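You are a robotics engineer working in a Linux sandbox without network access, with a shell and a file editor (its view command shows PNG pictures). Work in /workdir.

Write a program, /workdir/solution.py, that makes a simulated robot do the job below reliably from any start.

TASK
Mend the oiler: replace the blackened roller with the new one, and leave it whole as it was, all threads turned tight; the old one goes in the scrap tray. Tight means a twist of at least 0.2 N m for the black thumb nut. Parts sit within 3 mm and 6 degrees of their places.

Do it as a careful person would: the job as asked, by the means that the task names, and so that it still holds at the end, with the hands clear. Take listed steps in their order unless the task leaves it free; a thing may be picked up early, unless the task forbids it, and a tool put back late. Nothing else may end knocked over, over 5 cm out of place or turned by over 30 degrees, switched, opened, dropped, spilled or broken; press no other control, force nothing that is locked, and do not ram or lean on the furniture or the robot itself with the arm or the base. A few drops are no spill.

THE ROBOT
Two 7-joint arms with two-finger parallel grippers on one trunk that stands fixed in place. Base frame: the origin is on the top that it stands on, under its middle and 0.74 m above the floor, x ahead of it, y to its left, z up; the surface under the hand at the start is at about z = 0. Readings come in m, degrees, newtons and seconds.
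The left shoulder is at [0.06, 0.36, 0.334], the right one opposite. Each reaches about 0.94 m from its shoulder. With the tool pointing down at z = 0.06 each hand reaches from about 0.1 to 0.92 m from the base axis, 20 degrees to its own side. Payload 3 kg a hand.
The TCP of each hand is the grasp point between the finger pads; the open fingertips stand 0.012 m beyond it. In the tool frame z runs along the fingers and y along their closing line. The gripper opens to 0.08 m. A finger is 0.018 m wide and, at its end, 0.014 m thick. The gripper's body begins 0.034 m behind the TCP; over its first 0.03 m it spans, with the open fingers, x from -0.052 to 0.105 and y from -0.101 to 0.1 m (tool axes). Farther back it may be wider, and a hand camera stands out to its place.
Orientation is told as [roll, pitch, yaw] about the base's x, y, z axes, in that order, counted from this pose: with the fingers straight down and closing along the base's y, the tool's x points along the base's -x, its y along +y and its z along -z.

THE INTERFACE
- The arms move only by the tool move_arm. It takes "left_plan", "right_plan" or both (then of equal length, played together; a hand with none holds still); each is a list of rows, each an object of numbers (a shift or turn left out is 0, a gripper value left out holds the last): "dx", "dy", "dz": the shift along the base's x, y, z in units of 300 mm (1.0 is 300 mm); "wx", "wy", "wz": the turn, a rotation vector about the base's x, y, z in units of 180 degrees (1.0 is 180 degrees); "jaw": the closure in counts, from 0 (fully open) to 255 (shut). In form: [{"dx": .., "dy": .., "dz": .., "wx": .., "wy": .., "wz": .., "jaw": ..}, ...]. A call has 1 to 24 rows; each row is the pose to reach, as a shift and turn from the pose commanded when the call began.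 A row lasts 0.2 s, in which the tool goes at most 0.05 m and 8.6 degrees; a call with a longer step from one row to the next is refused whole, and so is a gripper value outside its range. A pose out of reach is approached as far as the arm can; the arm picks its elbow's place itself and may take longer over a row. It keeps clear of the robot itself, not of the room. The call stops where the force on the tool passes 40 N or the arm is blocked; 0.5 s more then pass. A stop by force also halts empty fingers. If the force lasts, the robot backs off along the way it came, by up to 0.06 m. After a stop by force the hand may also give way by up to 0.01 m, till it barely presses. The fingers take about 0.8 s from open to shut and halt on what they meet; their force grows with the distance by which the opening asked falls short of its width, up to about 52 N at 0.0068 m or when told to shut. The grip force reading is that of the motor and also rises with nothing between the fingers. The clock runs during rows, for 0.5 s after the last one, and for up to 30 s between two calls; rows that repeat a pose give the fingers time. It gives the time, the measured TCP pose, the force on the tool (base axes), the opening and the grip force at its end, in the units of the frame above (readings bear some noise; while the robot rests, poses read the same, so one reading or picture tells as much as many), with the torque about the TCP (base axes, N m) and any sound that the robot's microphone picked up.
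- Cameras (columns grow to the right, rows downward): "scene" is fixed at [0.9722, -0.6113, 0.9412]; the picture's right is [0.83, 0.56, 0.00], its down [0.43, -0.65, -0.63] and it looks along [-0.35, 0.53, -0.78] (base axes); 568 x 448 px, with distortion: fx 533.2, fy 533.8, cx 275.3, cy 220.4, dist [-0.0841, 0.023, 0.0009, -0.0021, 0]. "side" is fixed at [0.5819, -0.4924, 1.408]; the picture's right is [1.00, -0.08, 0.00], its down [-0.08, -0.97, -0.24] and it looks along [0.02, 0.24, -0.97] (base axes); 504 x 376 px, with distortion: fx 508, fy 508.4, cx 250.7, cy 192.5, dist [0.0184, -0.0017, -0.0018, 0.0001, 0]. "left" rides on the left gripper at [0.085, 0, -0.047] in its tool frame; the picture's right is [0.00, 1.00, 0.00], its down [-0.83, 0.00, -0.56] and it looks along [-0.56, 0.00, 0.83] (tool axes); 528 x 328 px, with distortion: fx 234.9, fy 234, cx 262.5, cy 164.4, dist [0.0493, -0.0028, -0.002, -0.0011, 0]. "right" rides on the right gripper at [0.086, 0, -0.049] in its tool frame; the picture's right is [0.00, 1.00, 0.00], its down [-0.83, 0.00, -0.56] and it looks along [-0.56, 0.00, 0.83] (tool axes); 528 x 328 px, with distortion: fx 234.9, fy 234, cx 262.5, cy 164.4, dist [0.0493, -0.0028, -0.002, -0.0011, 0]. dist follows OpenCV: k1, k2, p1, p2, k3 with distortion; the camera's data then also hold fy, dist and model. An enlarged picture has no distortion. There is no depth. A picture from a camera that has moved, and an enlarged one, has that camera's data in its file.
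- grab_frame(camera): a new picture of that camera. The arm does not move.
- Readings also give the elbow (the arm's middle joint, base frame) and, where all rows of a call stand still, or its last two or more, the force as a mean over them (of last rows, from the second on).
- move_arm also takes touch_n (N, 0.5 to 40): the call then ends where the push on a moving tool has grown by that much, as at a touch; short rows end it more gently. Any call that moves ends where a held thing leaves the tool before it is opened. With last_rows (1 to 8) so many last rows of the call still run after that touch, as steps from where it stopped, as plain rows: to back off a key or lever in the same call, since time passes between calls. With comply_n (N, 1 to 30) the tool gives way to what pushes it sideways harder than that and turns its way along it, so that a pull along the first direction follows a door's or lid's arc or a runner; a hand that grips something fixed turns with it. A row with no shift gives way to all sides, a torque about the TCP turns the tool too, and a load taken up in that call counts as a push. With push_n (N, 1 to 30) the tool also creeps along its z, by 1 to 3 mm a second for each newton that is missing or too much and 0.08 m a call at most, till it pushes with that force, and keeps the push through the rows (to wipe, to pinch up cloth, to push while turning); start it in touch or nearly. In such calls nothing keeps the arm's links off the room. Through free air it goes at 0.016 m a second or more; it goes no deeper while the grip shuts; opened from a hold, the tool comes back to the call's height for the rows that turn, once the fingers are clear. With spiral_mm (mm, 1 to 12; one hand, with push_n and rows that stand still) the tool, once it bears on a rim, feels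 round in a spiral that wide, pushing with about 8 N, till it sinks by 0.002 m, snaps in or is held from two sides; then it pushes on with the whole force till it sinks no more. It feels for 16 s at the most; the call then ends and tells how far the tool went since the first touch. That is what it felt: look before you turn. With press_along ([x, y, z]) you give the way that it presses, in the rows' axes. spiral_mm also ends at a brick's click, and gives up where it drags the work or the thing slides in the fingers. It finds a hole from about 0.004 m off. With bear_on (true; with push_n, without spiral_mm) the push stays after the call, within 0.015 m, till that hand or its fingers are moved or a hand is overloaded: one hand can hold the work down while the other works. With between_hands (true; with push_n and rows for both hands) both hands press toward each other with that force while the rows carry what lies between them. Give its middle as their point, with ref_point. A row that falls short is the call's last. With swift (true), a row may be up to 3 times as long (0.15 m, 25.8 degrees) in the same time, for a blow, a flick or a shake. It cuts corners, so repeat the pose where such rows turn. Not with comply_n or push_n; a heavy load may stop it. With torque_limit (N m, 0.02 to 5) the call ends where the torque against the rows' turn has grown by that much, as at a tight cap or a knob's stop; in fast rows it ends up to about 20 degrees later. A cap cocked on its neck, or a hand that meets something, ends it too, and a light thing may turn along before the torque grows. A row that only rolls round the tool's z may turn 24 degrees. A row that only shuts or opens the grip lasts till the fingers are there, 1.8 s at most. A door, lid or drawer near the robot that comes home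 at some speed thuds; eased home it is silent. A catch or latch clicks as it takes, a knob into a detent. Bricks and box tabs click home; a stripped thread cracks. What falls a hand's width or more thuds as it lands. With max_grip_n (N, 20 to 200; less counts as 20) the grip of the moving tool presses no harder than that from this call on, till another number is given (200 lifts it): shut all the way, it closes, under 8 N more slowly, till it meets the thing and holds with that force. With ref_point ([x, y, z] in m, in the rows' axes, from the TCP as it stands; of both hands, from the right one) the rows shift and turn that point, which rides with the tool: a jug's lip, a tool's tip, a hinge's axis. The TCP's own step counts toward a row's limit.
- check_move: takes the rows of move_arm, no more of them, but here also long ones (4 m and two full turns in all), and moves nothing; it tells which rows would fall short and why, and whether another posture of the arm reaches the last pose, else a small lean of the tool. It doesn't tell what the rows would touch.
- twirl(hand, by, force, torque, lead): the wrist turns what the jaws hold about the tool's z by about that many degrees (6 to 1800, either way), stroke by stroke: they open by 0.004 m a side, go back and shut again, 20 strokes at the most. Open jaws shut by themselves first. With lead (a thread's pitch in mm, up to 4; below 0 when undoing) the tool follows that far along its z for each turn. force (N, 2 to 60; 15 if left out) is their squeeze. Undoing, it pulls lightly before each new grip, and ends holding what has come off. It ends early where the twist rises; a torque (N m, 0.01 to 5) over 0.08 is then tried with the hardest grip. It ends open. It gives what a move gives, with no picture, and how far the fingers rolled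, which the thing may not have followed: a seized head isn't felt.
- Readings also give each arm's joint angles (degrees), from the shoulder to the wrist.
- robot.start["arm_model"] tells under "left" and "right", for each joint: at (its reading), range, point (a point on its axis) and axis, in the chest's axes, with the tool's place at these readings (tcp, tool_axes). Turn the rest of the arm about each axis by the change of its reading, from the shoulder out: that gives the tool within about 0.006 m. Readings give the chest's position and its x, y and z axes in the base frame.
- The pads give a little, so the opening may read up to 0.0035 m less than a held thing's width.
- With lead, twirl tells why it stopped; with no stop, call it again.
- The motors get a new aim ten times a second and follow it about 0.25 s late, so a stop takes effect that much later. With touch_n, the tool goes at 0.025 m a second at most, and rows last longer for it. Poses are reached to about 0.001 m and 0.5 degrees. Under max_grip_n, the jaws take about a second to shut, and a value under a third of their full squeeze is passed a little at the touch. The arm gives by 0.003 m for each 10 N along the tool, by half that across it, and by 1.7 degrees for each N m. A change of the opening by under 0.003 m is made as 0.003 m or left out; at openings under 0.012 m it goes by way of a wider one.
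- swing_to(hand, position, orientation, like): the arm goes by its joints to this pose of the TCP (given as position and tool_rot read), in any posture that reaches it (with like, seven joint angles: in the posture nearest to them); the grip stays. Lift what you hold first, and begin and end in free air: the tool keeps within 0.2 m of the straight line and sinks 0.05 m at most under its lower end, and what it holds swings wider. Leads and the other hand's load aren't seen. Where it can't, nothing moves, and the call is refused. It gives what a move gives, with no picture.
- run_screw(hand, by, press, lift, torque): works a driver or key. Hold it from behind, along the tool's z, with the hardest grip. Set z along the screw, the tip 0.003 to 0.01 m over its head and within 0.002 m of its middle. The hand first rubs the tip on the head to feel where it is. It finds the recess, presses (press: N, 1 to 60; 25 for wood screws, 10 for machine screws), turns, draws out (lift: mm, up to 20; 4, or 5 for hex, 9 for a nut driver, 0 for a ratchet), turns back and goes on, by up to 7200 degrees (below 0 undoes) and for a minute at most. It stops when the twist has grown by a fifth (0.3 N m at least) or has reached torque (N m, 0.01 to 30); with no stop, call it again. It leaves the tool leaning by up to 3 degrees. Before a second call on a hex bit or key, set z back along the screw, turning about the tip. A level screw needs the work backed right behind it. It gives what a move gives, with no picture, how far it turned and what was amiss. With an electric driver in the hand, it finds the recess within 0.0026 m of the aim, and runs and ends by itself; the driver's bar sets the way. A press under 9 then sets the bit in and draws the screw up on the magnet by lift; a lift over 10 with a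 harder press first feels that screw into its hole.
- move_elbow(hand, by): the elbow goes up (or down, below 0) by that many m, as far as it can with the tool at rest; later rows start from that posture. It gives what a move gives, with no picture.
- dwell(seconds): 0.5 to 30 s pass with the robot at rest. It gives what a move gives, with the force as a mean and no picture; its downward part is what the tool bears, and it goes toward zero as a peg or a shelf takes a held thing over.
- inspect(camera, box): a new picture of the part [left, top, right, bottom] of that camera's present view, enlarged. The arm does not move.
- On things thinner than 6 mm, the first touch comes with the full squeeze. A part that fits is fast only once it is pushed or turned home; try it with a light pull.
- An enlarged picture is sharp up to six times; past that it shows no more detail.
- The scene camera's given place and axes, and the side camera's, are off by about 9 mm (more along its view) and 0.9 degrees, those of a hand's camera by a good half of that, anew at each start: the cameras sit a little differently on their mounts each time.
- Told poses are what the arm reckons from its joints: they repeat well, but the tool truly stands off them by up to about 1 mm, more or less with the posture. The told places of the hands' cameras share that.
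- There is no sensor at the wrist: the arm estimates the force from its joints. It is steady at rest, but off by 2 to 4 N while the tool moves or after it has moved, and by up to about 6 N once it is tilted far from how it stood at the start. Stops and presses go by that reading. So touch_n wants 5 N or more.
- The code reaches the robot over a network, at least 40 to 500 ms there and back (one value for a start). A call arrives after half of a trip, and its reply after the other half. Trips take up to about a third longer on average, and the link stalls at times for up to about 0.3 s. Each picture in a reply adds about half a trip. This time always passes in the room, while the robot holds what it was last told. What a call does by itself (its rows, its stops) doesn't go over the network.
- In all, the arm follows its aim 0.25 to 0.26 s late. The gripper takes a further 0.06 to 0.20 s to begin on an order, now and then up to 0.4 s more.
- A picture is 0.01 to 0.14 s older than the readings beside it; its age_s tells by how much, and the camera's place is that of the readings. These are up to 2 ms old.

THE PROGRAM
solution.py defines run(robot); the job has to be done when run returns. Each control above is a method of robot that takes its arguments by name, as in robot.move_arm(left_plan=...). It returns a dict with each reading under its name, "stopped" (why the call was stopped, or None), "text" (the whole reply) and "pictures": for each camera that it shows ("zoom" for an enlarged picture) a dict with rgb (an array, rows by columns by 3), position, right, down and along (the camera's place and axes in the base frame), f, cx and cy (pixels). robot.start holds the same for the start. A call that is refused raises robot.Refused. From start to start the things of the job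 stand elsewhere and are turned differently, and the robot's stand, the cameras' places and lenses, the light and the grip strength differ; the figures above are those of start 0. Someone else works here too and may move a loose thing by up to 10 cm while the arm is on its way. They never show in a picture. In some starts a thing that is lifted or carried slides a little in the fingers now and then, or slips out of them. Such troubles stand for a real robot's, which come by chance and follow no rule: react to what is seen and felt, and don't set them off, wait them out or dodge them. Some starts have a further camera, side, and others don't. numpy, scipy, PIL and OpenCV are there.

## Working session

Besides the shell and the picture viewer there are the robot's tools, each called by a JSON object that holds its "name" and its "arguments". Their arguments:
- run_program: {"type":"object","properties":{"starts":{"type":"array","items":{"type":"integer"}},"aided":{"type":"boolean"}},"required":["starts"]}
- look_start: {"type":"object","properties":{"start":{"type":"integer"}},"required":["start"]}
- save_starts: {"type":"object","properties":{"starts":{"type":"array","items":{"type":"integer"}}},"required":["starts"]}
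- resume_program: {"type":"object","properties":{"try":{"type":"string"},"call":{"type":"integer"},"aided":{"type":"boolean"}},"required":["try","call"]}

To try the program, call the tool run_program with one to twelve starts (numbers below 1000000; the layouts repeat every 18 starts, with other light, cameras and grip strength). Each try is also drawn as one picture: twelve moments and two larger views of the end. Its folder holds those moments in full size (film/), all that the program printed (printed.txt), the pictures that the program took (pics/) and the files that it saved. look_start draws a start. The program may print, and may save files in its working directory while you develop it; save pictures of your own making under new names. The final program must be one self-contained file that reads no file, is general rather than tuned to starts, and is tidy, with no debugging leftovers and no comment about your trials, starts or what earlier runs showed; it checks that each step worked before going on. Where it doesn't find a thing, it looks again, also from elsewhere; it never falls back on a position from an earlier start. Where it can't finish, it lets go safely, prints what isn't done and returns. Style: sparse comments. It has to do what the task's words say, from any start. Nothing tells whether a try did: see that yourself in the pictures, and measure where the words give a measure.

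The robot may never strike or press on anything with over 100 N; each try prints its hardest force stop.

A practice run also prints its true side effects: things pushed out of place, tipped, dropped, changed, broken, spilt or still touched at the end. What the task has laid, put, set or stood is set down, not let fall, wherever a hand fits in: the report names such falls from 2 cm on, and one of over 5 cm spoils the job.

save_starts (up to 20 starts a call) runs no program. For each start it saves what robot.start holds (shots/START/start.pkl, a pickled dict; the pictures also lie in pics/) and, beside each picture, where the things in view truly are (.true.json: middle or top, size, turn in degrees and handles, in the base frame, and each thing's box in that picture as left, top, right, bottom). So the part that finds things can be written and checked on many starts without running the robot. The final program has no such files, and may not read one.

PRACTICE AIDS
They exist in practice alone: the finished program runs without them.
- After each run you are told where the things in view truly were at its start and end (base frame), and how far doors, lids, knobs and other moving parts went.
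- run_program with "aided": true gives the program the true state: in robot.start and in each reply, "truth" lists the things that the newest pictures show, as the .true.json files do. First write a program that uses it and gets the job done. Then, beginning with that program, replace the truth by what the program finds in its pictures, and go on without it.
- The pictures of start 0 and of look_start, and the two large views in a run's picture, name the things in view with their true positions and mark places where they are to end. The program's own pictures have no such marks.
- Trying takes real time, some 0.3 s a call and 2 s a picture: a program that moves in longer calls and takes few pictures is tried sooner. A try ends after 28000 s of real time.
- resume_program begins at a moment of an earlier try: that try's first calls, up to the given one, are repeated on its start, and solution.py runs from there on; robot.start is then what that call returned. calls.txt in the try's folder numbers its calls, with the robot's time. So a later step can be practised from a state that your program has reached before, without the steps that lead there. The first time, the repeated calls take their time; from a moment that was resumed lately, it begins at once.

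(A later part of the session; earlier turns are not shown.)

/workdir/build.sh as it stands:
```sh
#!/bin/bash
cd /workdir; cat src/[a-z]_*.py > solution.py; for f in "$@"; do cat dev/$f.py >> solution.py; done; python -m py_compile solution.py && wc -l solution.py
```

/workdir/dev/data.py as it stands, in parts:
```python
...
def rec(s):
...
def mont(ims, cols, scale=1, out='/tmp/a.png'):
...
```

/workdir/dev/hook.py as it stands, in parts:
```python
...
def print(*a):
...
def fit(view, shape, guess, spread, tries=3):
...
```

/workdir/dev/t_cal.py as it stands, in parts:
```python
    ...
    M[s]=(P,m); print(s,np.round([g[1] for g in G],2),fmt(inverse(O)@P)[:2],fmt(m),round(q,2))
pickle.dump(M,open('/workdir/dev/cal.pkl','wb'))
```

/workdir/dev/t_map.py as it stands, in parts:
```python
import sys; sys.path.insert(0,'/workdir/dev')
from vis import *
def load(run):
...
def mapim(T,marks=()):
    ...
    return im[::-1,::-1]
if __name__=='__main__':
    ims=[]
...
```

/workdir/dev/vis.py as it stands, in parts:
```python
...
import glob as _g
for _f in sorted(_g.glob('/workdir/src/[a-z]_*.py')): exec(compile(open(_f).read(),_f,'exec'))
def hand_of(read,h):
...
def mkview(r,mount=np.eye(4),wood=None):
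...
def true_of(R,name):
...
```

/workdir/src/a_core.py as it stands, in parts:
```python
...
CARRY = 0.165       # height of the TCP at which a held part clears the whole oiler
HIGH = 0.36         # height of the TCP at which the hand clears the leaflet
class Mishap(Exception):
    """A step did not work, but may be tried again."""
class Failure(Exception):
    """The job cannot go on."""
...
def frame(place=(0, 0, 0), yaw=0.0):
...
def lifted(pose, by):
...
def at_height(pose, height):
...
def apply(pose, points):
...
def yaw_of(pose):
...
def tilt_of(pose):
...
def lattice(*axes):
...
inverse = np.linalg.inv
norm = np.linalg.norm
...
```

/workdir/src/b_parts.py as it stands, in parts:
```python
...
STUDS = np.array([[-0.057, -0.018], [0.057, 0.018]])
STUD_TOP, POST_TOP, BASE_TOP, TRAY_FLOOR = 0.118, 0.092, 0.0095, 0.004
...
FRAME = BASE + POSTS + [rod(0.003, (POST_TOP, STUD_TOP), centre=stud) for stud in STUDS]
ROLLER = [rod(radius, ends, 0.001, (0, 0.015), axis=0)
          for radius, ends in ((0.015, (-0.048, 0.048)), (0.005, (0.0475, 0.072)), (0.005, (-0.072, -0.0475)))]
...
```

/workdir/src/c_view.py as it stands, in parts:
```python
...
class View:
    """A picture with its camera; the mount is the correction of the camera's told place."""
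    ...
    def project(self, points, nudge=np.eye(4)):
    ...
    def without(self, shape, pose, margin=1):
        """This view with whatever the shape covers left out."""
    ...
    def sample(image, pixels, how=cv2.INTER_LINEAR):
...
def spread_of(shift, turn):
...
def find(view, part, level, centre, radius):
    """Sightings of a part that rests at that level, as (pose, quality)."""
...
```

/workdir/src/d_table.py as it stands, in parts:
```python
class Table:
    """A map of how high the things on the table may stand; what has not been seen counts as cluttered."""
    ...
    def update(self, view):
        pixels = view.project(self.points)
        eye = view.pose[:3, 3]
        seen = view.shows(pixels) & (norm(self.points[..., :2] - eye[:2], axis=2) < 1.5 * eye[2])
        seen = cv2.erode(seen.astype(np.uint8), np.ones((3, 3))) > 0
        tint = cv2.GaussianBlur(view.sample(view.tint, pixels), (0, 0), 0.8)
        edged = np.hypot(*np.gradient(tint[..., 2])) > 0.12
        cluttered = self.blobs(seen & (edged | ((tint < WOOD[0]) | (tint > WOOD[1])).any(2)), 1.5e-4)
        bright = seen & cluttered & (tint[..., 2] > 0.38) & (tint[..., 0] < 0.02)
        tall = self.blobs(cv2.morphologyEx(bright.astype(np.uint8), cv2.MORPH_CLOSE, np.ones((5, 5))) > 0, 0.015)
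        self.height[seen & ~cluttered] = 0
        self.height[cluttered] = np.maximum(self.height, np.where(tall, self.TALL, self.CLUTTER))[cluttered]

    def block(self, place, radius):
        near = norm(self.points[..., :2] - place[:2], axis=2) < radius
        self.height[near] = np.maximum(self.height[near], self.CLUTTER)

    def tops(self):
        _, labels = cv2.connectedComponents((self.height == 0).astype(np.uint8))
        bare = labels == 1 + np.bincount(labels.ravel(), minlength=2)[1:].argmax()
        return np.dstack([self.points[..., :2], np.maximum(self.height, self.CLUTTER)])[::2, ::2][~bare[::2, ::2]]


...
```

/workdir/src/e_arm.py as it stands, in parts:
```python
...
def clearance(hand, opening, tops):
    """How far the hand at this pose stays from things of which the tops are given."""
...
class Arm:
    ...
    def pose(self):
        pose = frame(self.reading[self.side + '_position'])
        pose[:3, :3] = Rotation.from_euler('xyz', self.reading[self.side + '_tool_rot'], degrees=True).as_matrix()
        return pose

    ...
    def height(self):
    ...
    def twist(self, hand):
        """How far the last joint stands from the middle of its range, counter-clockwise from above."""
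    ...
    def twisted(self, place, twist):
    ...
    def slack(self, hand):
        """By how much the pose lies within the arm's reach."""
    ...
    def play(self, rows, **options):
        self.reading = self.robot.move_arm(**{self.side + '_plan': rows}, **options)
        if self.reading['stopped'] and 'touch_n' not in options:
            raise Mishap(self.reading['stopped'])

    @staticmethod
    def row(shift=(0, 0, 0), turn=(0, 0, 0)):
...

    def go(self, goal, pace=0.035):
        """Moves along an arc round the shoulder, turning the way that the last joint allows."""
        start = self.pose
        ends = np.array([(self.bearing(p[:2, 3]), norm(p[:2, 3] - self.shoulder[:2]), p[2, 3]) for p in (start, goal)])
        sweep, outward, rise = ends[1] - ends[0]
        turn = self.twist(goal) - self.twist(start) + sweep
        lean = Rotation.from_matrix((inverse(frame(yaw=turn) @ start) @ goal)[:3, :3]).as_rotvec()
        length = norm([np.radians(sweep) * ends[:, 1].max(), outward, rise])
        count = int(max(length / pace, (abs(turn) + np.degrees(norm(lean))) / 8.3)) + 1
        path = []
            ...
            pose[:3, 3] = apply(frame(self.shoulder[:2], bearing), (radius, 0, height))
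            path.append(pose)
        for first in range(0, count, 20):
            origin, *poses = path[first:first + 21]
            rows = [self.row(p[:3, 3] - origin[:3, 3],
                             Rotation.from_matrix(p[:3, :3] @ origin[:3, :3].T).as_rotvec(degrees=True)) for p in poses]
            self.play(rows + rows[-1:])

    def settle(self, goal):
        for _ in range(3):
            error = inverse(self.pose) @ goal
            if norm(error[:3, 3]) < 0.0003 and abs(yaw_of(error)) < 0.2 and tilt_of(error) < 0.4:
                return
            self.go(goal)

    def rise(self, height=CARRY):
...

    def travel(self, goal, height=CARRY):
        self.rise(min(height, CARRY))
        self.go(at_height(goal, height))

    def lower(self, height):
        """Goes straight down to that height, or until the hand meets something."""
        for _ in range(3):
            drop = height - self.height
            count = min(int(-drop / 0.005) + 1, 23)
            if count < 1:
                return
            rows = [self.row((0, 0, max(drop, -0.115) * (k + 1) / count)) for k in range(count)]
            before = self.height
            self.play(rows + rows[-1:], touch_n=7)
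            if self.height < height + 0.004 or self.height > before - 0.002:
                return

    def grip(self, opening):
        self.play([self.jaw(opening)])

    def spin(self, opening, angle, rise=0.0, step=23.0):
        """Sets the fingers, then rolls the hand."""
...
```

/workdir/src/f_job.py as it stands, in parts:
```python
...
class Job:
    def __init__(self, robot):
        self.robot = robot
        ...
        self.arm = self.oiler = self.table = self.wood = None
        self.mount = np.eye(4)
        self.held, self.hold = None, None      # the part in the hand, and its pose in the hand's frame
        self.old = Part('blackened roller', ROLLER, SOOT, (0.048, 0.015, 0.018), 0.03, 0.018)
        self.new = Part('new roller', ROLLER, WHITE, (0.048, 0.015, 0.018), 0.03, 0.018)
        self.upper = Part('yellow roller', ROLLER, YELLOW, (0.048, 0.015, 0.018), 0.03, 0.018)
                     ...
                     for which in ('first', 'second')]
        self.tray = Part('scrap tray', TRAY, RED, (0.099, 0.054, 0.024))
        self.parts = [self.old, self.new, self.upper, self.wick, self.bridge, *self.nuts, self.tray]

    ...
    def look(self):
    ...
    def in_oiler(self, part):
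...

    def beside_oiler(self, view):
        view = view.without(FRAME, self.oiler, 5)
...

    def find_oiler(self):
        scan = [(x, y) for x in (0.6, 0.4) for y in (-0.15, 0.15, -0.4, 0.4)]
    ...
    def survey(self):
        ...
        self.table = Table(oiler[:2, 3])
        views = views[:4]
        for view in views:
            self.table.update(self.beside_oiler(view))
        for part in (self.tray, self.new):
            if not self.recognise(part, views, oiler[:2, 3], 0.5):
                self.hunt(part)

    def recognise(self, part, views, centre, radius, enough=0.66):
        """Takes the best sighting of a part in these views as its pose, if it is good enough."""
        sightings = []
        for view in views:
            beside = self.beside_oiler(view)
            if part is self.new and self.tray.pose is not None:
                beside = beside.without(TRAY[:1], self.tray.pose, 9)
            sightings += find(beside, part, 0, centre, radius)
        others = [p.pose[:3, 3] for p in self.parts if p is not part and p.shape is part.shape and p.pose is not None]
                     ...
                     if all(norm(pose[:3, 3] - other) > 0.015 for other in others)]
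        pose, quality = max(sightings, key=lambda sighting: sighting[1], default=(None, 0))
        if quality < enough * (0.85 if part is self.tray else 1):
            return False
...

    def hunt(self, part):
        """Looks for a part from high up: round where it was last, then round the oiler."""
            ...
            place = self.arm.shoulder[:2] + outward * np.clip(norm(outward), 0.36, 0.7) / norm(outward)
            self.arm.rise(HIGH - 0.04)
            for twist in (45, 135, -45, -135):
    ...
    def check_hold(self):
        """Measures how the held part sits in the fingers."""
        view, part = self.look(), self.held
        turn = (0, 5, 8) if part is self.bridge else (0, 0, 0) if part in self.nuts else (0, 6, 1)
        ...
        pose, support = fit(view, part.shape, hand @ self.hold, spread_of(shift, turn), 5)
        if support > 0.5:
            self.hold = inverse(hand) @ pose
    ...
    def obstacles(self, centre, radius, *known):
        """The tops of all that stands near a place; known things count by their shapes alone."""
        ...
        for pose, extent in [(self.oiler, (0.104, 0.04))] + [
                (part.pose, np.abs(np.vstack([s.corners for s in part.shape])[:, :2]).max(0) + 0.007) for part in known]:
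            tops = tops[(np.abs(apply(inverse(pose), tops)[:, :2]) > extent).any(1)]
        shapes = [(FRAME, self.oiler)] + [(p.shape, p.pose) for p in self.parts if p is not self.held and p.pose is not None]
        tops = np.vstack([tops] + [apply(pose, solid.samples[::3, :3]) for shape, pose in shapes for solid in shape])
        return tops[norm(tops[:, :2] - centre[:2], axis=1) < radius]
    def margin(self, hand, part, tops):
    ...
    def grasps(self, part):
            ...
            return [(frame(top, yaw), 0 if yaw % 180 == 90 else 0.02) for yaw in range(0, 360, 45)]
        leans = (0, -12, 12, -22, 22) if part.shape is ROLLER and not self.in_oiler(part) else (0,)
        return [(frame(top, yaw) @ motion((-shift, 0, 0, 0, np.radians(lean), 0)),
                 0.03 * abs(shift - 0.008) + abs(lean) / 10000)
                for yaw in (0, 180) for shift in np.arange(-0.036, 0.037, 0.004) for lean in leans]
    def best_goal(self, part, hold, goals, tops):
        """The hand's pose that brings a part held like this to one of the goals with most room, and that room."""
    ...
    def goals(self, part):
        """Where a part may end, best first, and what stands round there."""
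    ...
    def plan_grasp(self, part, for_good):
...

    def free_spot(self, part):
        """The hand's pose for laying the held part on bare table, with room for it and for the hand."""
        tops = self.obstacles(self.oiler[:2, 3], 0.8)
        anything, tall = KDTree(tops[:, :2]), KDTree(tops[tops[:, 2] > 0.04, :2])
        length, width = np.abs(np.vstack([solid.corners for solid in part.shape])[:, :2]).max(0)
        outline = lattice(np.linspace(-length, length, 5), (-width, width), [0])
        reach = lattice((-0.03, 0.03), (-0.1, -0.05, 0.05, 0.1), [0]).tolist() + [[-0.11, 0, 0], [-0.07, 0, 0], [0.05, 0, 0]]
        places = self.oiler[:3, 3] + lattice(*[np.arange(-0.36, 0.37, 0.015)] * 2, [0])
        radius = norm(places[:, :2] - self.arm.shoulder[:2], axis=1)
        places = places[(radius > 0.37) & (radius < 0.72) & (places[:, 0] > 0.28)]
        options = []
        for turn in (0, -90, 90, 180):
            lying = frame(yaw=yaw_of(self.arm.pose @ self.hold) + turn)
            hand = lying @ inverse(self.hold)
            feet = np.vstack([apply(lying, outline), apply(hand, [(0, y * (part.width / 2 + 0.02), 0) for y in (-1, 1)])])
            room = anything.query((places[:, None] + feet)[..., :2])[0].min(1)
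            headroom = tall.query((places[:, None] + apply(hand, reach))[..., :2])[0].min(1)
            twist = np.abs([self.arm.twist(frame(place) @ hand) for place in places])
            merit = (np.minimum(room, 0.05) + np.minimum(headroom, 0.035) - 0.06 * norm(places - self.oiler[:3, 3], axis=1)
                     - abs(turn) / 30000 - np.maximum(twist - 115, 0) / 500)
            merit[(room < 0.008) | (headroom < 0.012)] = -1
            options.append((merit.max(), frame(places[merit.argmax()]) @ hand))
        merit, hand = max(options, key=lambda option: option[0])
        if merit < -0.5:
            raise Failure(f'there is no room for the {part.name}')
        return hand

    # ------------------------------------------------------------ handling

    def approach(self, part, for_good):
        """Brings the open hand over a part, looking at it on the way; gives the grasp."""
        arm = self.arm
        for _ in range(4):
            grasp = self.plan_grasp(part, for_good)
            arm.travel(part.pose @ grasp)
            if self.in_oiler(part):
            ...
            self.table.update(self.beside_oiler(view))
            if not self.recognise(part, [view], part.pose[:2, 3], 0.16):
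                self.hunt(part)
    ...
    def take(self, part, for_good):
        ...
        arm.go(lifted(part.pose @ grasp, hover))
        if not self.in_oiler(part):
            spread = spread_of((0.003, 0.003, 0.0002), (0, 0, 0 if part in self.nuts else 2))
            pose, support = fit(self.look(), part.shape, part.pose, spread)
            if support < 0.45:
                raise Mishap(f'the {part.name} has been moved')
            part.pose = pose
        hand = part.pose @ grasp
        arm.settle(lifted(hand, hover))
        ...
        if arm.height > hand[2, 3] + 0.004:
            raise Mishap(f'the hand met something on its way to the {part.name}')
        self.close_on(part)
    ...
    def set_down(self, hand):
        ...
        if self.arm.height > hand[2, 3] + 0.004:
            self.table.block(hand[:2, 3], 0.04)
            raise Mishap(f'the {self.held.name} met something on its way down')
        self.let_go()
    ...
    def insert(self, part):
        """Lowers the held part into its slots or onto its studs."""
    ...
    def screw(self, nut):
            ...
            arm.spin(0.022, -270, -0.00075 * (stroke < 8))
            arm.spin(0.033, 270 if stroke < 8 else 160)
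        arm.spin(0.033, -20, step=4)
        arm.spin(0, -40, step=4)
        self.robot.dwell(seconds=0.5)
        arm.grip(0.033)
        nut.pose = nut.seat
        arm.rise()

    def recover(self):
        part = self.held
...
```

```bash
cd /workdir; python - <<'E'
import re
def sub(path, old, new, count=1):
    s=open(path).read(); assert old in s, (path, old[:60]); open(path,'w').write(s.replace(old,new,count))
T='src/d_table.py'
sub(T,'''        self.height[seen & ~cluttered] = 0
        self.height[cluttered] = np.maximum(self.height, np.where(tall, self.TALL, self.CLUTTER))[cluttered]
''','''        self.height[seen & ~cluttered] = 0
        self.height[cluttered] = np.maximum(self.height[cluttered], self.CLUTTER)
        for outline in cv2.findContours(tall.astype(np.uint8), cv2.RETR_EXTERNAL, cv2.CHAIN_APPROX_SIMPLE)[0]:
            cv2.fillConvexPoly(self.height, cv2.convexHull(outline), self.TALL)
''')
sub(T,'''    def tops(self):''','''    def distance_to_tall(self, places):
        tall = self.points[::2, ::2][self.height[::2, ::2] == self.TALL]
        return KDTree(np.vstack([tall, (9, 9, 0)])[:, :2]).query(np.asarray(places)[:, :2])[0]

    def tops(self):''')
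A='src/e_arm.py'
sub(A,'''    def go(self, goal, pace=0.035):
        """Moves along an arc round the shoulder, turning the way that the last joint allows."""
''','''    def path(self, goal, pace=0.035):
        """Poses along an arc round the shoulder, turning the way that the last joint allows."""
''')
sub(A,'''            path.append(pose)
        for first in range(0, count, 20):
''','''            path.append(pose)
        return path

    def go(self, goal, pace=0.035):
        path = self.path(goal, pace)
        for first in range(0, len(path) - 1, 20):
''')
sub(A,'''        for _ in range(3):
            error = inverse(self.pose) @ goal
            if norm(error[:3, 3]) < 0.0003 and abs(yaw_of(error)) < 0.2 and tilt_of(error) < 0.4:
                return
            self.go(goal)
''','''        for slack in (1, 1.5, 2):
            error = inverse(self.pose) @ goal
            if norm(error[:2, 3]) < 0.0003 * slack and abs(yaw_of(error)) < 0.2 * slack and tilt_of(error) < 0.4 * slack:
                if abs(error[2, 3]) < 0.001:
                    return
            self.go(goal)
''')
s=open(A).read()
a=s.index('    def travel('); b=s.index('    def grip(')
s=s[:a]+'''    def lower(self, height):
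        """Goes straight down to that height, slowly at last, or until the hand meets something."""
        for _ in range(4):
            before = self.height
            drop = before - height
            depths = np.r_[np.arange(0.005, drop - 0.006, 0.005), drop - np.array([0.006, 0.004, 0.002, 0.001, 0, 0])]
            self.play([self.row((0, 0, -depth)) for depth in depths[depths > 0][:24]] or [self.row()], touch_n=7)
            if self.height < height + 0.004 or self.height > before - 0.002:
                return

'''+s[b:]
s=s.replace('''        if self.reading['stopped'] and 'touch_n' not in options:
            raise Mishap(self.reading['stopped'])
''','''        stopped = self.reading['stopped']
        if stopped and ('touch_n' not in options or 'left the tool' in stopped):
            raise Mishap(stopped)
''')
s+='''
    def resistance(self, opening):
        """The mean torque that the hand meets in short clockwise turns."""
        self.grip(opening)
        torques = []
        for _ in range(10):
            self.play([self.row(turn=(0, 0, -3.5)), self.row(turn=(0, 0, -7))])
            torques.append(self.torque)
        return np.mean(torques)
'''
open(A,'w').write(s)

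J='src/f_job.py'
s=open(J).read()
s=s.replace('arm.travel(','self.travel(').replace('self.self.travel(','self.travel(')
s=s.replace('HIGH - 0.04','HIGH')
open(J,'w').write(s)
sub(J,'''    def hunt(self, part):''','''    def confirm(self, part, view, enough):
        """Measures a part anew where it is thought to lie."""
        spread = spread_of((0.004, 0.004, 0.0002), (0, 0, 0 if part in self.nuts else 2))
        pose, support = fit(view, part.shape, part.pose, spread)
        if support > enough:
            part.pose = pose
        return support > enough

    def hunt(self, part):''')
s=open(J).read()
a=s.index('        view, part = self.look(), self.held'); b=s.index('        if support > 0.5:')
s=s[:a]+'''        part, hand = self.held, self.arm.pose
        if part is self.bridge:
            spread = spread_of((0.001, 0.007, 0.007), (5, 1, 8))
        else:
            spread = spread_of((0.007, 0.001, 0.007), (0, 0, 0) if part in self.nuts else (0, 6, 1))
        pose, support = fit(self.look(), part.shape, hand @ self.hold, spread, 5)
'''+s[b:]
s=s.replace('(0, -12, 12, -22, 22)','(0, -12, 12, -22, 22, -32, 32)')
a=s.index('    def free_spot('); b=s.index('    # ------------------------------------------------------------ handling')
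s=s[:a]+'''    def free_spot(self, part):
        """The hand's pose for laying the held part on bare table, with room for it and for the hand."""
        arm = self.arm
        tops = self.obstacles(self.oiler[:2, 3], 0.8)
        anything = KDTree(tops[:, :2])
        length, width = np.abs(np.vstack([solid.corners for solid in part.shape])[:, :2]).max(0)
        outline = lattice(np.linspace(-length, length, 7), (-width, width), [0])
        places = self.oiler[:3, 3] + lattice(*[np.arange(-0.36, 0.37, 0.015)] * 2, [0])
        places = places[places[:, 0] > 0.28]
        awkward = np.maximum(np.abs(norm(places[:, :2] - arm.shoulder[:2], axis=1) - 0.54) - 0.13, 0)
        cost = (0.06 * norm(places - self.oiler[:3, 3], axis=1) + 0.5 * awkward
                + 0.4 * np.maximum(0.2 - self.table.distance_to_tall(places), 0))
        options = []
        for turn in (0, -45, 45, -90, 90, 180):
            lying = frame(yaw=yaw_of(arm.pose @ self.hold) + turn)
            hand = lying @ inverse(self.hold)
            feet = np.vstack([apply(lying, outline), apply(hand, [(0, y * (part.width / 2 + 0.02), 0) for y in (-1, 1)])])
            room = anything.query((places[:, None] + feet)[..., :2])[0].min(1)
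            for k in np.flatnonzero(room > 0.008):
                pose = frame(places[k]) @ hand
                strain = abs(turn) / 30000 + max(abs(arm.twist(pose)) - 115, 0) / 500
                options.append((cost[k] + strain - min(room[k], 0.045), pose))
        options.sort(key=lambda option: option[0])
        for enough in (0.02, 0.005):
            for _, hand in options:
                near = tops[anything.query_ball_point(hand[:2, 3], 0.2)]
                if arm.slack(hand) > enough and all(
                        clearance(hand, part.width + 0.012, near[high]) > least
                        for high, least in ((near[:, 2] > 0.05, enough), (near[:, 2] <= 0.05, 0.004))):
                    return hand
        raise Failure(f'there is no room for the {part.name}')

'''+s[b:]
open(J,'w').write(s)
sub(J,'''    def approach(self, part, for_good):''','''    def travel(self, goal, height=CARRY):
        """Brings the hand over a goal, high up where the way leads past something tall."""
        arm, goal = self.arm, at_height(goal, height)
        arm.rise(min(height, CARRY))
        gaps = self.table.distance_to_tall([pose[:3, 3] for pose in arm.path(goal)])
        if gaps.min() < min(0.14, gaps[0], gaps[-1]) - 0.01:
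            arm.rise(HIGH)
            arm.go(at_height(goal, HIGH))
        arm.go(goal)

    def approach(self, part, for_good):''')
sub(J,'''            if not self.recognise(part, [view], part.pose[:2, 3], 0.16):''','''            if not self.confirm(part, view, 0.7) and not self.recognise(part, [view], part.pose[:2, 3], 0.16):''')
sub(J,'''        if not self.in_oiler(part):
            spread = spread_of((0.003, 0.003, 0.0002), (0, 0, 0 if part in self.nuts else 2))
            pose, support = fit(self.look(), part.shape, part.pose, spread)
            if support < 0.45:
                raise Mishap(f'the {part.name} has been moved')
            part.pose = pose
''','''        if not self.in_oiler(part) and not self.confirm(part, self.look(), 0.5):
            raise Mishap(f'the {part.name} has been moved')
''')
sub(J,'''        arm.spin(0.033, -20, step=4)
        arm.spin(0, -40, step=4)
        self.robot.dwell(seconds=0.5)
        arm.grip(0.033)
''','''        idle = arm.resistance(0.033)
        print('twist', round(arm.resistance(0) - idle, 2), round(idle, 2))
        arm.grip(0.033)
''')
sub(J,"arm.spin(0.033, 270 if stroke < 8 else 160)","arm.spin(0.033, 270 if stroke < 8 else 200)")
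sub(J,'''        nut.pose = nut.seat
        arm.rise()
''','''        nut.pose = nut.seat
        arm.rise()
        print('nut', fit(self.look(), nut.shape, nut.seat, spread_of((0.001, 0.001, 0.006), 0))[1])
''')
E
grep -n "travel" src/*.py | cut -c1-120
cat > dev/t_park.py <<'E'
import sys, time; sys.path.insert(0,'/workdir/dev')
from vis import *
from t_map import mapim
import t_map
CAL=pickle.load(open('/workdir/dev/cal.pkl','rb'))
class Fake:
    def __init__(s,start): s.start=start
def job_for(s):
    R=rec(s); h=R[-1]['hand']; J=Job(Fake(dict(R[0]['read']))); J.arm=J.arms[h]
    J.oiler,J.mount=CAL[s][:2]
    V=[mkview(r,J.mount) for r in R if r['tag'] in('high0','high1','high2','high3')]
    places = [(0, 0, z) for z in (0.015, 0.015, 0.045, 0.075, POST_TOP)] + [(*stud, 0.1) for stud in STUDS]
    for part, place in zip(J.parts, places):
        part.seat = J.oiler @ frame(place); part.pose = part.seat
    J.new.pose=None
    J.table=Table(J.oiler[:2,3])
    for v in V: J.table.update(J.beside_oiler(v))
    for p,n in((J.new,'new roller'),(J.tray,'scrap tray')):
        t=true_of(R,n); p.pose=frame(t['centre'][:2],t['yaw'])
    return J,R
def sethand(J,P):
    h=J.arm.side; J.arm.reading[h+'_position']=P[:3,3]; J.arm.reading[h+'_tool_rot']=Rotation.from_matrix(P[:3,:3]).as_euler('xyz',degrees=True)
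def outline(part,pose):
    l,w=np.abs(np.vstack([s.corners for s in part.shape])[:,:2]).max(0)
    return apply(pose,[(l,w,0),(l,-w,0),(-l,-w,0),(-l,w,0)])
def gs(g): return f"{yaw_of(g):.0f}/{norm(g[:2,3])*1000:.0f}/{tilt_of(g):.0f}"
if __name__=='__main__':
  ims=[]
  for s in map(int,sys.argv[1:]):
    t0=time.time(); J,R=job_for(s); marks=[]; out=f'{s:2d} '
    def take(part,good):
        global out
        g=J.plan_grasp(part,good) if not(part in J.nuts and J.in_oiler(part)) else inverse(part.pose)@lifted(J.arm.twisted(part.seat[:3,3],135),part.grasp)
        m=J.margin(part.pose@g,part,J.obstacles(part.pose[:2,3],0.17,part))
        out+=f'{part.name[:3]}:{gs(g)},{m*1000:.0f} '
        sethand(J,at_height(part.pose@g,CARRY)); J.held,J.hold=part,inverse(g)
    def park(part):
        H=J.free_spot(part); part.pose=H@J.hold; J.held=None; sethand(J,at_height(H,CARRY)); marks.append(outline(part,part.pose))
    def put(part):
        global out
        for _ in range(3):
            take(part,True); H,m=J.best_goal(part,J.hold,*J.goals(part)) if part not in J.nuts else (part.seat,1)
            if m>=0.001: out+=f'>{m*1000:.0f} '; part.pose=H@J.hold; J.held=None; return
            out+='RE '; park(part)
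        out+='FAIL '
    for p in (*J.nuts,J.bridge,J.wick,J.upper): take(p,False); park(p)
    out=f'{s:2d} '
    for p in (J.old,J.new,J.upper,J.wick,J.bridge,*J.nuts): put(p)
    print(out,round(time.time()-t0)); ims.append(mapim(J.table,marks)[40:-40,60:-60])
  mont(ims,6,0.8)
E
python dev/t_park.py $(seq 0 17)
```

```text
src/f_job.py:247:    def travel(self, goal, height=CARRY):
src/f_job.py:262:            self.travel(part.pose @ grasp)
src/f_job.py:319:        self.travel(hand)
src/f_job.py:339:        self.travel(stand, 0.22)
src/f_job.py:342:        self.travel(self.aim(part))
src/f_job.py:359:        self.travel(goal())
src/f_job.py:376:        self.travel(hand)
 0 bla:0/8/0,3 RE bla:0/4/32,3 >3 new:180/32/0,6 RE new:180/12/0,1 >7 yel:0/8/0,6 >9 wic:180/8/0,6 >16 bri:90/0/0,6 >12 fir:120/0/0,6 >1000 sec:120/0/0,6 >1000  3
 1 bla:0/8/0,3 >6 new:180/12/0,-6 >7 yel:180/8/0,6 >9 wic:180/8/0,6 >16 bri:90/0/0,6 >12 fir:90/0/0,6 >1000 sec:60/0/0,6 >1000  2
 2 bla:0/8/0,3 >6 new:0/8/0,-6 >5 yel:0/8/0,6 >9 wic:0/8/0,6 >16 bri:90/0/0,6 >12 fir:150/0/0,6 >1000 sec:90/0/0,6 >1000  2
 3 bla:0/8/0,3 >6 new:180/12/0,-8 >7 yel:0/8/0,6 >9 wic:0/8/0,6 >16 bri:90/0/0,6 >12 fir:150/0/0,6 >1000 sec:120/0/0,6 >1000  2
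 4 bla:0/8/0,3 RE bla:0/16/22,6 >3 new:0/12/0,-4 >8 yel:180/8/0,6 >9 wic:0/8/0,6 >16 bri:90/0/0,6 >12 fir:180/0/0,6 >1000 sec:120/0/0,6 >1000  2
 5 bla:0/8/0,3 >6 new:180/8/0,2 >5 yel:0/8/0,6 >9 wic:0/8/0,6 >16 bri:90/0/0,6 >12 fir:150/0/0,6 >1000 sec:90/0/0,6 >1000  2
 6 bla:0/8/0,3 >6 new:180/16/0,-4 >4 yel:180/8/0,6 >9 wic:180/8/0,6 >16 bri:90/0/0,6 >12 fir:-120/0/0,6 >1000 sec:-120/0/0,6 >1000  2
 7 bla:180/8/0,3 RE bla:180/16/22,6 >3 new:180/36/0,-3 RE new:180/12/0,1 >7 yel:180/8/0,6 >9 wic:180/8/0,6 >16 bri:90/0/0,6 >12 fir:180/0/0,6 >1000 sec:180/0/0,6 >1000  3
 8 bla:180/8/0,3 RE bla:180/8/12,6 >4 new:0/36/32,-1 RE new:0/28/0,4 RE new:0/12/0,6 >8 yel:0/8/0,6 >9 wic:0/0/0,6 >15 bri:90/0/0,6 >12 fir:180/0/0,6 >1000 sec:180/0/0,6 >1000  3
 9 bla:0/8/0,3 >6 new:180/16/0,-5 >3 yel:180/8/0,6 >9 wic:180/8/0,6 >16 bri:90/0/0,6 >12 fir:180/0/0,6 >1000 sec:120/0/0,6 >1000  2
10 bla:180/8/0,3 >6 new:0/16/0,-6 >4 yel:180/8/0,6 >9 wic:180/8/0,6 >16 bri:90/0/0,6 >12 fir:150/0/0,6 >1000 sec:150/0/0,6 >1000  2
11 bla:180/8/0,3 >6 new:0/8/0,-6 >5 yel:0/8/0,6 >9 wic:180/8/0,6 >16 bri:90/0/0,6 >12 fir:180/0/0,6 >1000 sec:120/0/0,6 >1000  2
12 bla:0/8/0,3 RE bla:0/16/22,6 >3 new:180/8/0,-8 >5 yel:180/8/0,6 >9 wic:180/8/0,6 >16 bri:90/0/0,6 >12 fir:150/0/0,6 >1000 sec:90/0/0,6 >1000  2
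13 bla:0/8/0,3 RE bla:0/24/22,6 >3 new:0/0/32,-1 RE new:0/8/0,6 >5 yel:0/8/0,6 >9 wic:180/8/0,6 >16 bri:90/0/0,6 >12 fir:180/0/0,6 >1000 sec:120/0/0,6 >1000  3
14 bla:180/8/0,3 >6 new:0/16/0,6 >4 yel:180/8/0,6 >9 wic:180/8/0,6 >16 bri:-90/0/0,6 >12 fir:-90/0/0,6 >1000 sec:-90/0/0,6 >1000  2
15 bla:0/8/0,3 >6 new:0/36/0,-1 RE new:0/12/0,6 >8 yel:0/8/0,6 >9 wic:0/8/0,6 >16 bri:90/0/0,6 >12 fir:60/0/0,6 >1000 sec:60/0/0,6 >1000  2
16 bla:0/8/0,3 >6 new:0/16/0,-3 >4 yel:180/8/0,6 >9 wic:0/8/0,6 >16 bri:90/0/0,6 >12 fir:120/0/0,6 >1000 sec:120/0/0,6 >1000  2
17 bla:180/8/0,3 >6 new:180/8/0,-8 >5 yel:180/8/0,6 >9 wic:180/8/0,6 >16 bri:90/0/0,6 >12 fir:180/0/0,6 >1000 sec:120/0/0,6 >1000  2
```

View /tmp/a.png

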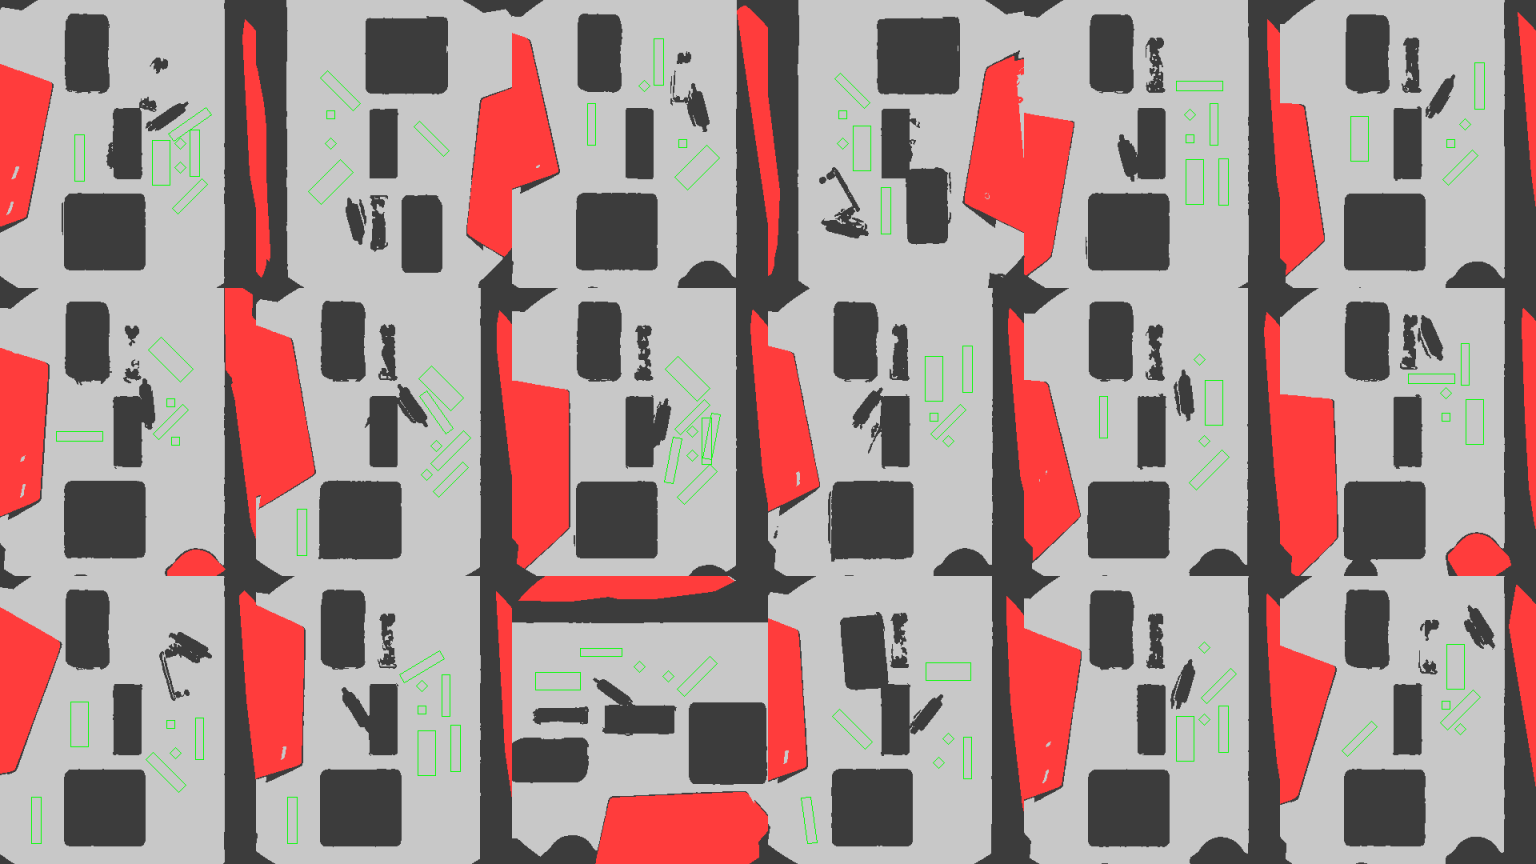

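```bash
cd /workdir; cat > dev/t_map2.py <<'E'
import sys; sys.path.insert(0,'/workdir/dev')
from t_park import *
ims=[]
for s in map(int,sys.argv[1:]):
    J,R=job_for(s); J.table=Table(J.oiler[:2,3]); row=[]
    for tags in (('high0','high1','high2','high3'),('roller',)):
        for r in R:
            if r['tag'] in tags:
                v=J.beside_oiler(mkview(r,J.mount)).without(ROLLER,J.new.pose,5); J.table.update(v)
        im=np.where(J.table.height==0,200,60).astype(np.uint8)
        P=apply(J.new.pose,lattice(np.arange(-.09,.09,.001),np.arange(-.06,.06,.001),[0])).reshape(180,120,3)
        q=((P[...,:2]-J.table.points[0,0,:2])/J.table.CELL)[...,::-1]
        a=np.dstack([View.sample(im,q,cv2.INTER_NEAREST)]*3).copy()
        cv2.rectangle(a,(45,42),(75,138),(0,255,0)); cv2.rectangle(a,(24,42),(96,138),(255,0,0)); row.append(a)
        g=J.plan_grasp(J.new,True); m=J.margin(J.new.pose@g,J.new,J.obstacles(J.new.pose[:2,3],0.17,J.new)); print(s,gs(g),round(m*1000),end=' | ')
    row.append(View.sample(v.rgb,v.project(P))); ims.append(np.hstack(row))
mont(ims,4,1.05)
E
python dev/t_map2.py $(seq 0 17) 19 21
```

```text
0 180/12/0 -1 | 0 180/12/0 -1 | 1 180/12/0 -6 | 1 180/12/0 -2 | 2 0/8/0 -8 | 2 180/12/0 -6 | 3 180/12/0 -8 | 3 180/36/32 4 | 4 0/36/32 -11 | 4 0/36/32 -11 | 5 0/12/0 -1 | 5 0/12/0 -1 | 6 0/12/22 -3 | 6 180/36/32 2 | 7 180/20/32 -5 | 7 180/36/32 -5 | 8 0/32/22 -2 | 8 0/36/32 -1 | 9 180/16/32 -7 | 9 180/32/32 -2 | 10 0/12/0 -7 | 10 0/16/0 -6 | 11 0/8/0 -8 | 11 180/16/0 -4 | 12 180/8/0 -8 | 12 180/12/0 -3 | 13 0/36/0 -3 | 13 0/4/32 -1 | 14 0/12/0 -2 | 14 0/12/0 1 | 15 0/28/0 -3 | 15 0/16/22 6 | 16 0/16/0 -3 | 16 0/8/0 -2 | 17 180/8/0 -8 | 17 180/8/0 -1 | 19 180/8/0 -4 | 19 0/16/0 3 | 21 0/16/0 -8 | 21 0/16/0 -2 | 
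```

View /tmp/a.png

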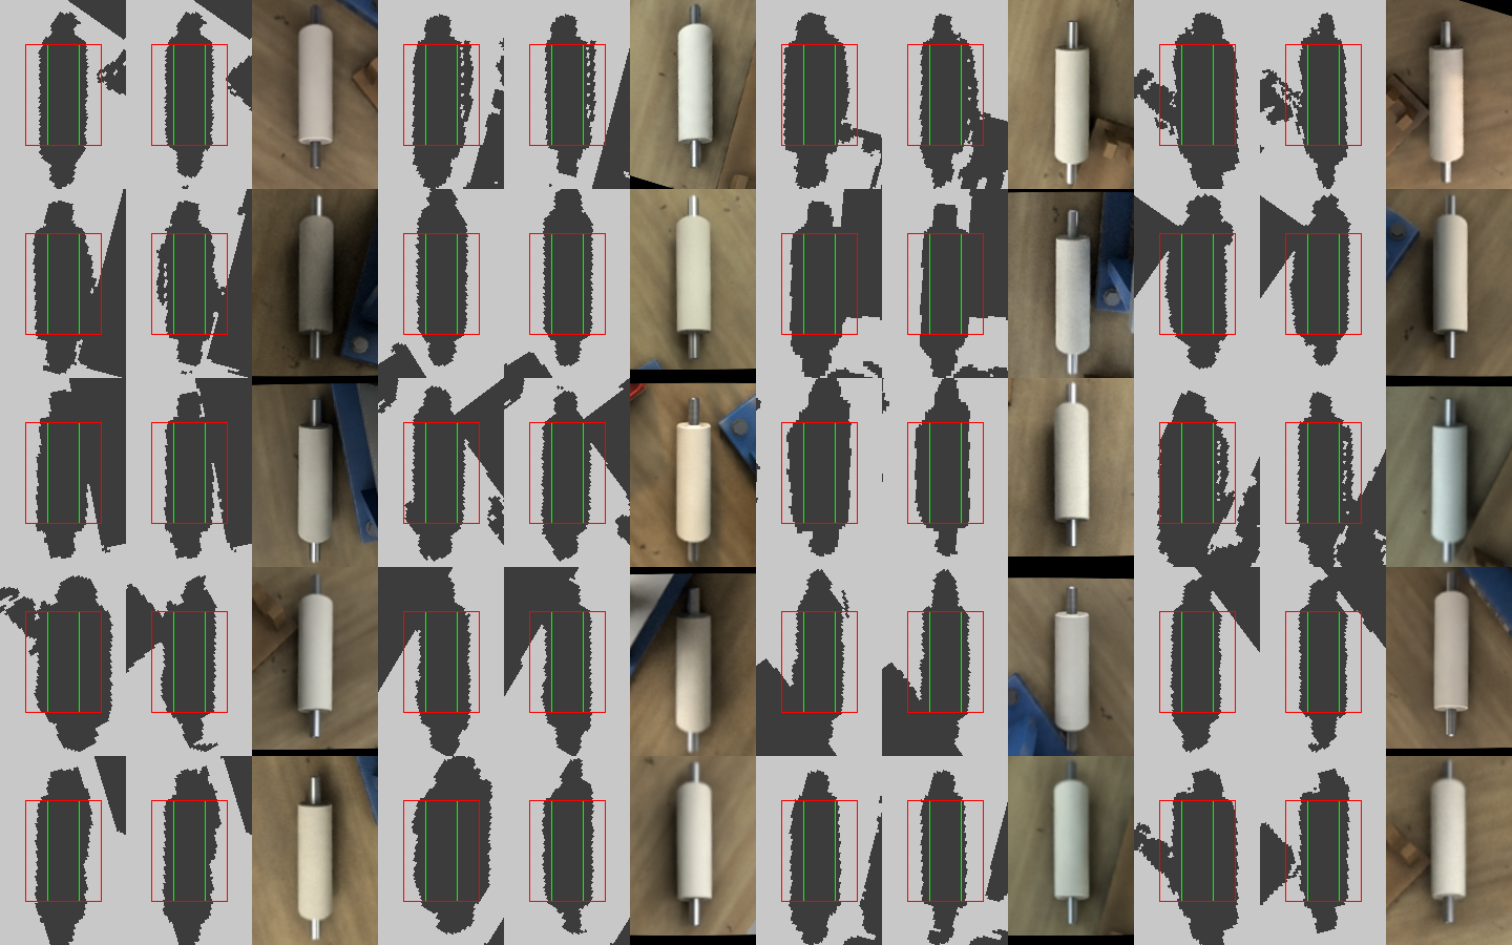

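```bash
cd /workdir; cat > dev/ed.py <<'E'
def sub(path, old, new, count=1):
    path='/workdir/src/'+path if '/' not in path else path
    s=open(path).read(); assert old in s, (path, old[:70]); open(path,'w').write(s.replace(old,new,count))
def between(path, a, b, new):
    path='/workdir/src/'+path if '/' not in path else path
    s=open(path).read(); i=s.index(a); j=s.index(b,i) if b else len(s); open(path,'w').write(s[:i]+new+s[j:])
J,A,T,V,P,C='f_job.py','e_arm.py','d_table.py','c_view.py','b_parts.py','a_core.py'
E
python - <<'E'
import sys; sys.path.insert(0,'dev')
from ed import *
between(J,'    def beside_oiler(','    def find_oiler(','''    def unknown(self, view, wanted=None):
        """The view without the things whose places are known, save the one that is wanted."""
        view = view.without(FRAME, self.oiler, 5)
        for part in self.parts:
            if part is self.held:
                view = view.without(part.shape, self.arm.pose @ self.hold, 21)
            elif part is not wanted and part.pose is not None:
                view = view.without(part.shape, part.pose, 5)
        return view

''')
between(J,'        views = views[:4]\n','        pose, quality = max(','''        for part in (self.tray, self.new):
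            self.recognise(part, views[:4], oiler[:2, 3], 0.5)
        for view in views[:4]:
            self.table.update(self.unknown(view))
        for part in (self.tray, self.new):
            if part.pose is None:
                self.hunt(part)

    def recognise(self, part, views, centre, radius):
        """Takes the best sighting of a part in these views as its pose, if it is good enough."""
        sightings = [sighting for view in views for sighting in find(self.unknown(view, part), part, 0, centre, radius)]
''')
sub(J,"if quality < enough * (0.85 if part is self.tray else 1):","if quality < (0.56 if part is self.tray else 0.66):")
sub(J,'''                self.table.update(self.beside_oiler(view))
                if self.recognise(part, [view], centre, 0.4):
                    return
''','''                found = self.recognise(part, [view], centre, 0.4)
                self.table.update(self.unknown(view))
                if found:
                    return
''')
sub(J,'''            self.table.update(self.beside_oiler(view))
            if not self.confirm(part, view, 0.7) and not self.recognise(part, [view], part.pose[:2, 3], 0.16):
''','''            found = self.confirm(part, view, 0.7) or self.recognise(part, [view], part.pose[:2, 3], 0.16)
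            self.table.update(self.unknown(view))
            if not found:
''')
sub(J,".max(0) + 0.007) for part in known]",".max(0) + 0.018) for part in known]")
sub(J,"tops = np.vstack([tops] + [apply","tops = np.vstack([tops, *self.snags] + [apply")
sub(J,"        self.mount = np.eye(4)\n","        self.mount = np.eye(4)\n        self.snags = []                        # points at which the hand has met something unseen\n")
sub(J,"abs(lean) / 10000","abs(lean) / 5000")
sub(J,'''            raise Mishap(f'the hand met something on its way to''','''            self.snags += list(apply(arm.pose, [(0, side * (part.width / 2 + 0.014), -0.01) for side in (-1, 1)]))
            raise Mishap(f'the hand met something on its way to''')
sub(J,"            self.table.block(hand[:2, 3], 0.04)\n","            self.snags.append((self.arm.pose @ self.hold)[:3, 3])\n")
between(T,'    def block(','    def distance_to_tall','')
sub('dev/t_park.py','''    for v in V: J.table.update(J.beside_oiler(v))
''','')
sub('dev/t_park.py','''    return J,R''','''    for v in V: J.table.update(J.unknown(v))
    return J,R''')
E
grep -n beside_oiler src/*.py; python dev/t_park.py $(seq 0 17) | cut -c1-110; ./build.sh hook
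```

```text
 0 bla:0/8/0,3 RE bla:0/4/32,3 >3 new:180/12/0,6 >7 yel:0/8/0,6 >9 wic:180/8/0,6 >16 bri:90/0/0,6 >12 fir:120/
 1 bla:180/8/0,3 >6 new:0/16/0,3 >3 yel:0/8/0,6 >9 wic:180/8/0,6 >16 bri:90/0/0,6 >12 fir:-120/0/0,6 >1000 sec
 2 bla:0/8/0,3 >6 new:0/12/0,6 >8 yel:0/8/0,6 >9 wic:0/8/0,6 >16 bri:90/0/0,6 >12 fir:150/0/0,6 >1000 sec:90/0
 3 bla:0/8/0,3 >6 new:180/36/32,0 RE new:180/12/0,6 >7 yel:0/8/0,6 >9 wic:0/8/0,6 >16 bri:90/0/0,6 >12 fir:150
 4 bla:0/8/0,3 RE bla:0/16/22,6 >3 new:0/32/0,0 RE new:0/16/0,6 >4 yel:180/8/0,6 >9 wic:0/8/0,6 >16 bri:90/0/0
 5 bla:0/8/0,3 >6 new:0/12/0,6 >8 yel:180/8/0,6 >9 wic:180/8/0,6 >16 bri:90/0/0,6 >12 fir:150/0/0,6 >1000 sec:
 6 bla:0/8/0,3 >6 new:180/16/0,-4 >4 yel:180/8/0,6 >9 wic:180/8/0,6 >16 bri:90/0/0,6 >12 fir:-120/0/0,6 >1000 
 7 bla:180/8/0,3 RE bla:180/16/22,6 >3 new:180/24/0,4 RE new:180/12/0,6 >7 yel:180/8/0,6 >9 wic:180/8/0,6 >16 
 8 bla:180/8/0,3 RE bla:180/8/12,6 >4 new:0/36/32,1 RE new:0/28/0,4 RE new:0/12/0,6 >8 yel:0/8/0,6 >9 wic:0/0/
 9 bla:0/8/0,3 >6 new:180/20/0,1 RE new:180/12/0,6 >7 yel:180/8/0,6 >9 wic:180/8/0,6 >16 bri:90/0/0,6 >12 fir:
10 bla:180/8/0,3 >6 new:0/12/0,6 >8 yel:180/8/0,6 >9 wic:180/8/0,6 >16 bri:90/0/0,6 >12 fir:150/0/0,6 >1000 se
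11 bla:0/8/0,3 >6 new:0/36/12,4 RE new:0/28/0,5 RE new:0/16/0,2 >3 yel:0/8/0,6 >9 wic:180/8/0,6 >16 bri:90/0/0
12 bla:0/8/0,3 RE bla:0/16/22,6 >3 new:180/12/0,-7 >8 yel:180/8/0,6 >9 wic:180/8/0,6 >16 bri:90/0/0,6 >12 fir:
13 bla:0/8/0,3 RE bla:0/24/22,6 >3 new:0/36/0,5 RE new:0/12/0,6 >8 yel:0/8/0,6 >9 wic:180/8/0,6 >16 bri:90/0/0
14 bla:180/8/0,3 >6 new:0/16/0,6 >4 yel:180/8/0,6 >9 wic:180/8/0,6 >16 bri:-90/0/0,6 >12 fir:-90/0/0,6 >1000 s
15 bla:0/8/0,3 >6 new:0/32/0,6 RE new:0/12/0,6 >8 yel:0/8/0,6 >9 wic:0/8/0,6 >16 bri:90/0/0,6 >12 fir:60/0/0,6
16 bla:0/8/0,3 >6 new:0/12/0,6 >8 yel:180/8/0,6 >9 wic:180/8/0,6 >16 bri:90/0/0,6 >12 fir:150/0/0,6 >1000 sec:
17 bla:180/8/0,3 >6 new:180/8/0,-7 >5 yel:180/8/0,6 >9 wic:180/8/0,6 >16 bri:90/0/0,6 >12 fir:180/0/0,6 >1000 
1073 solution.py
```

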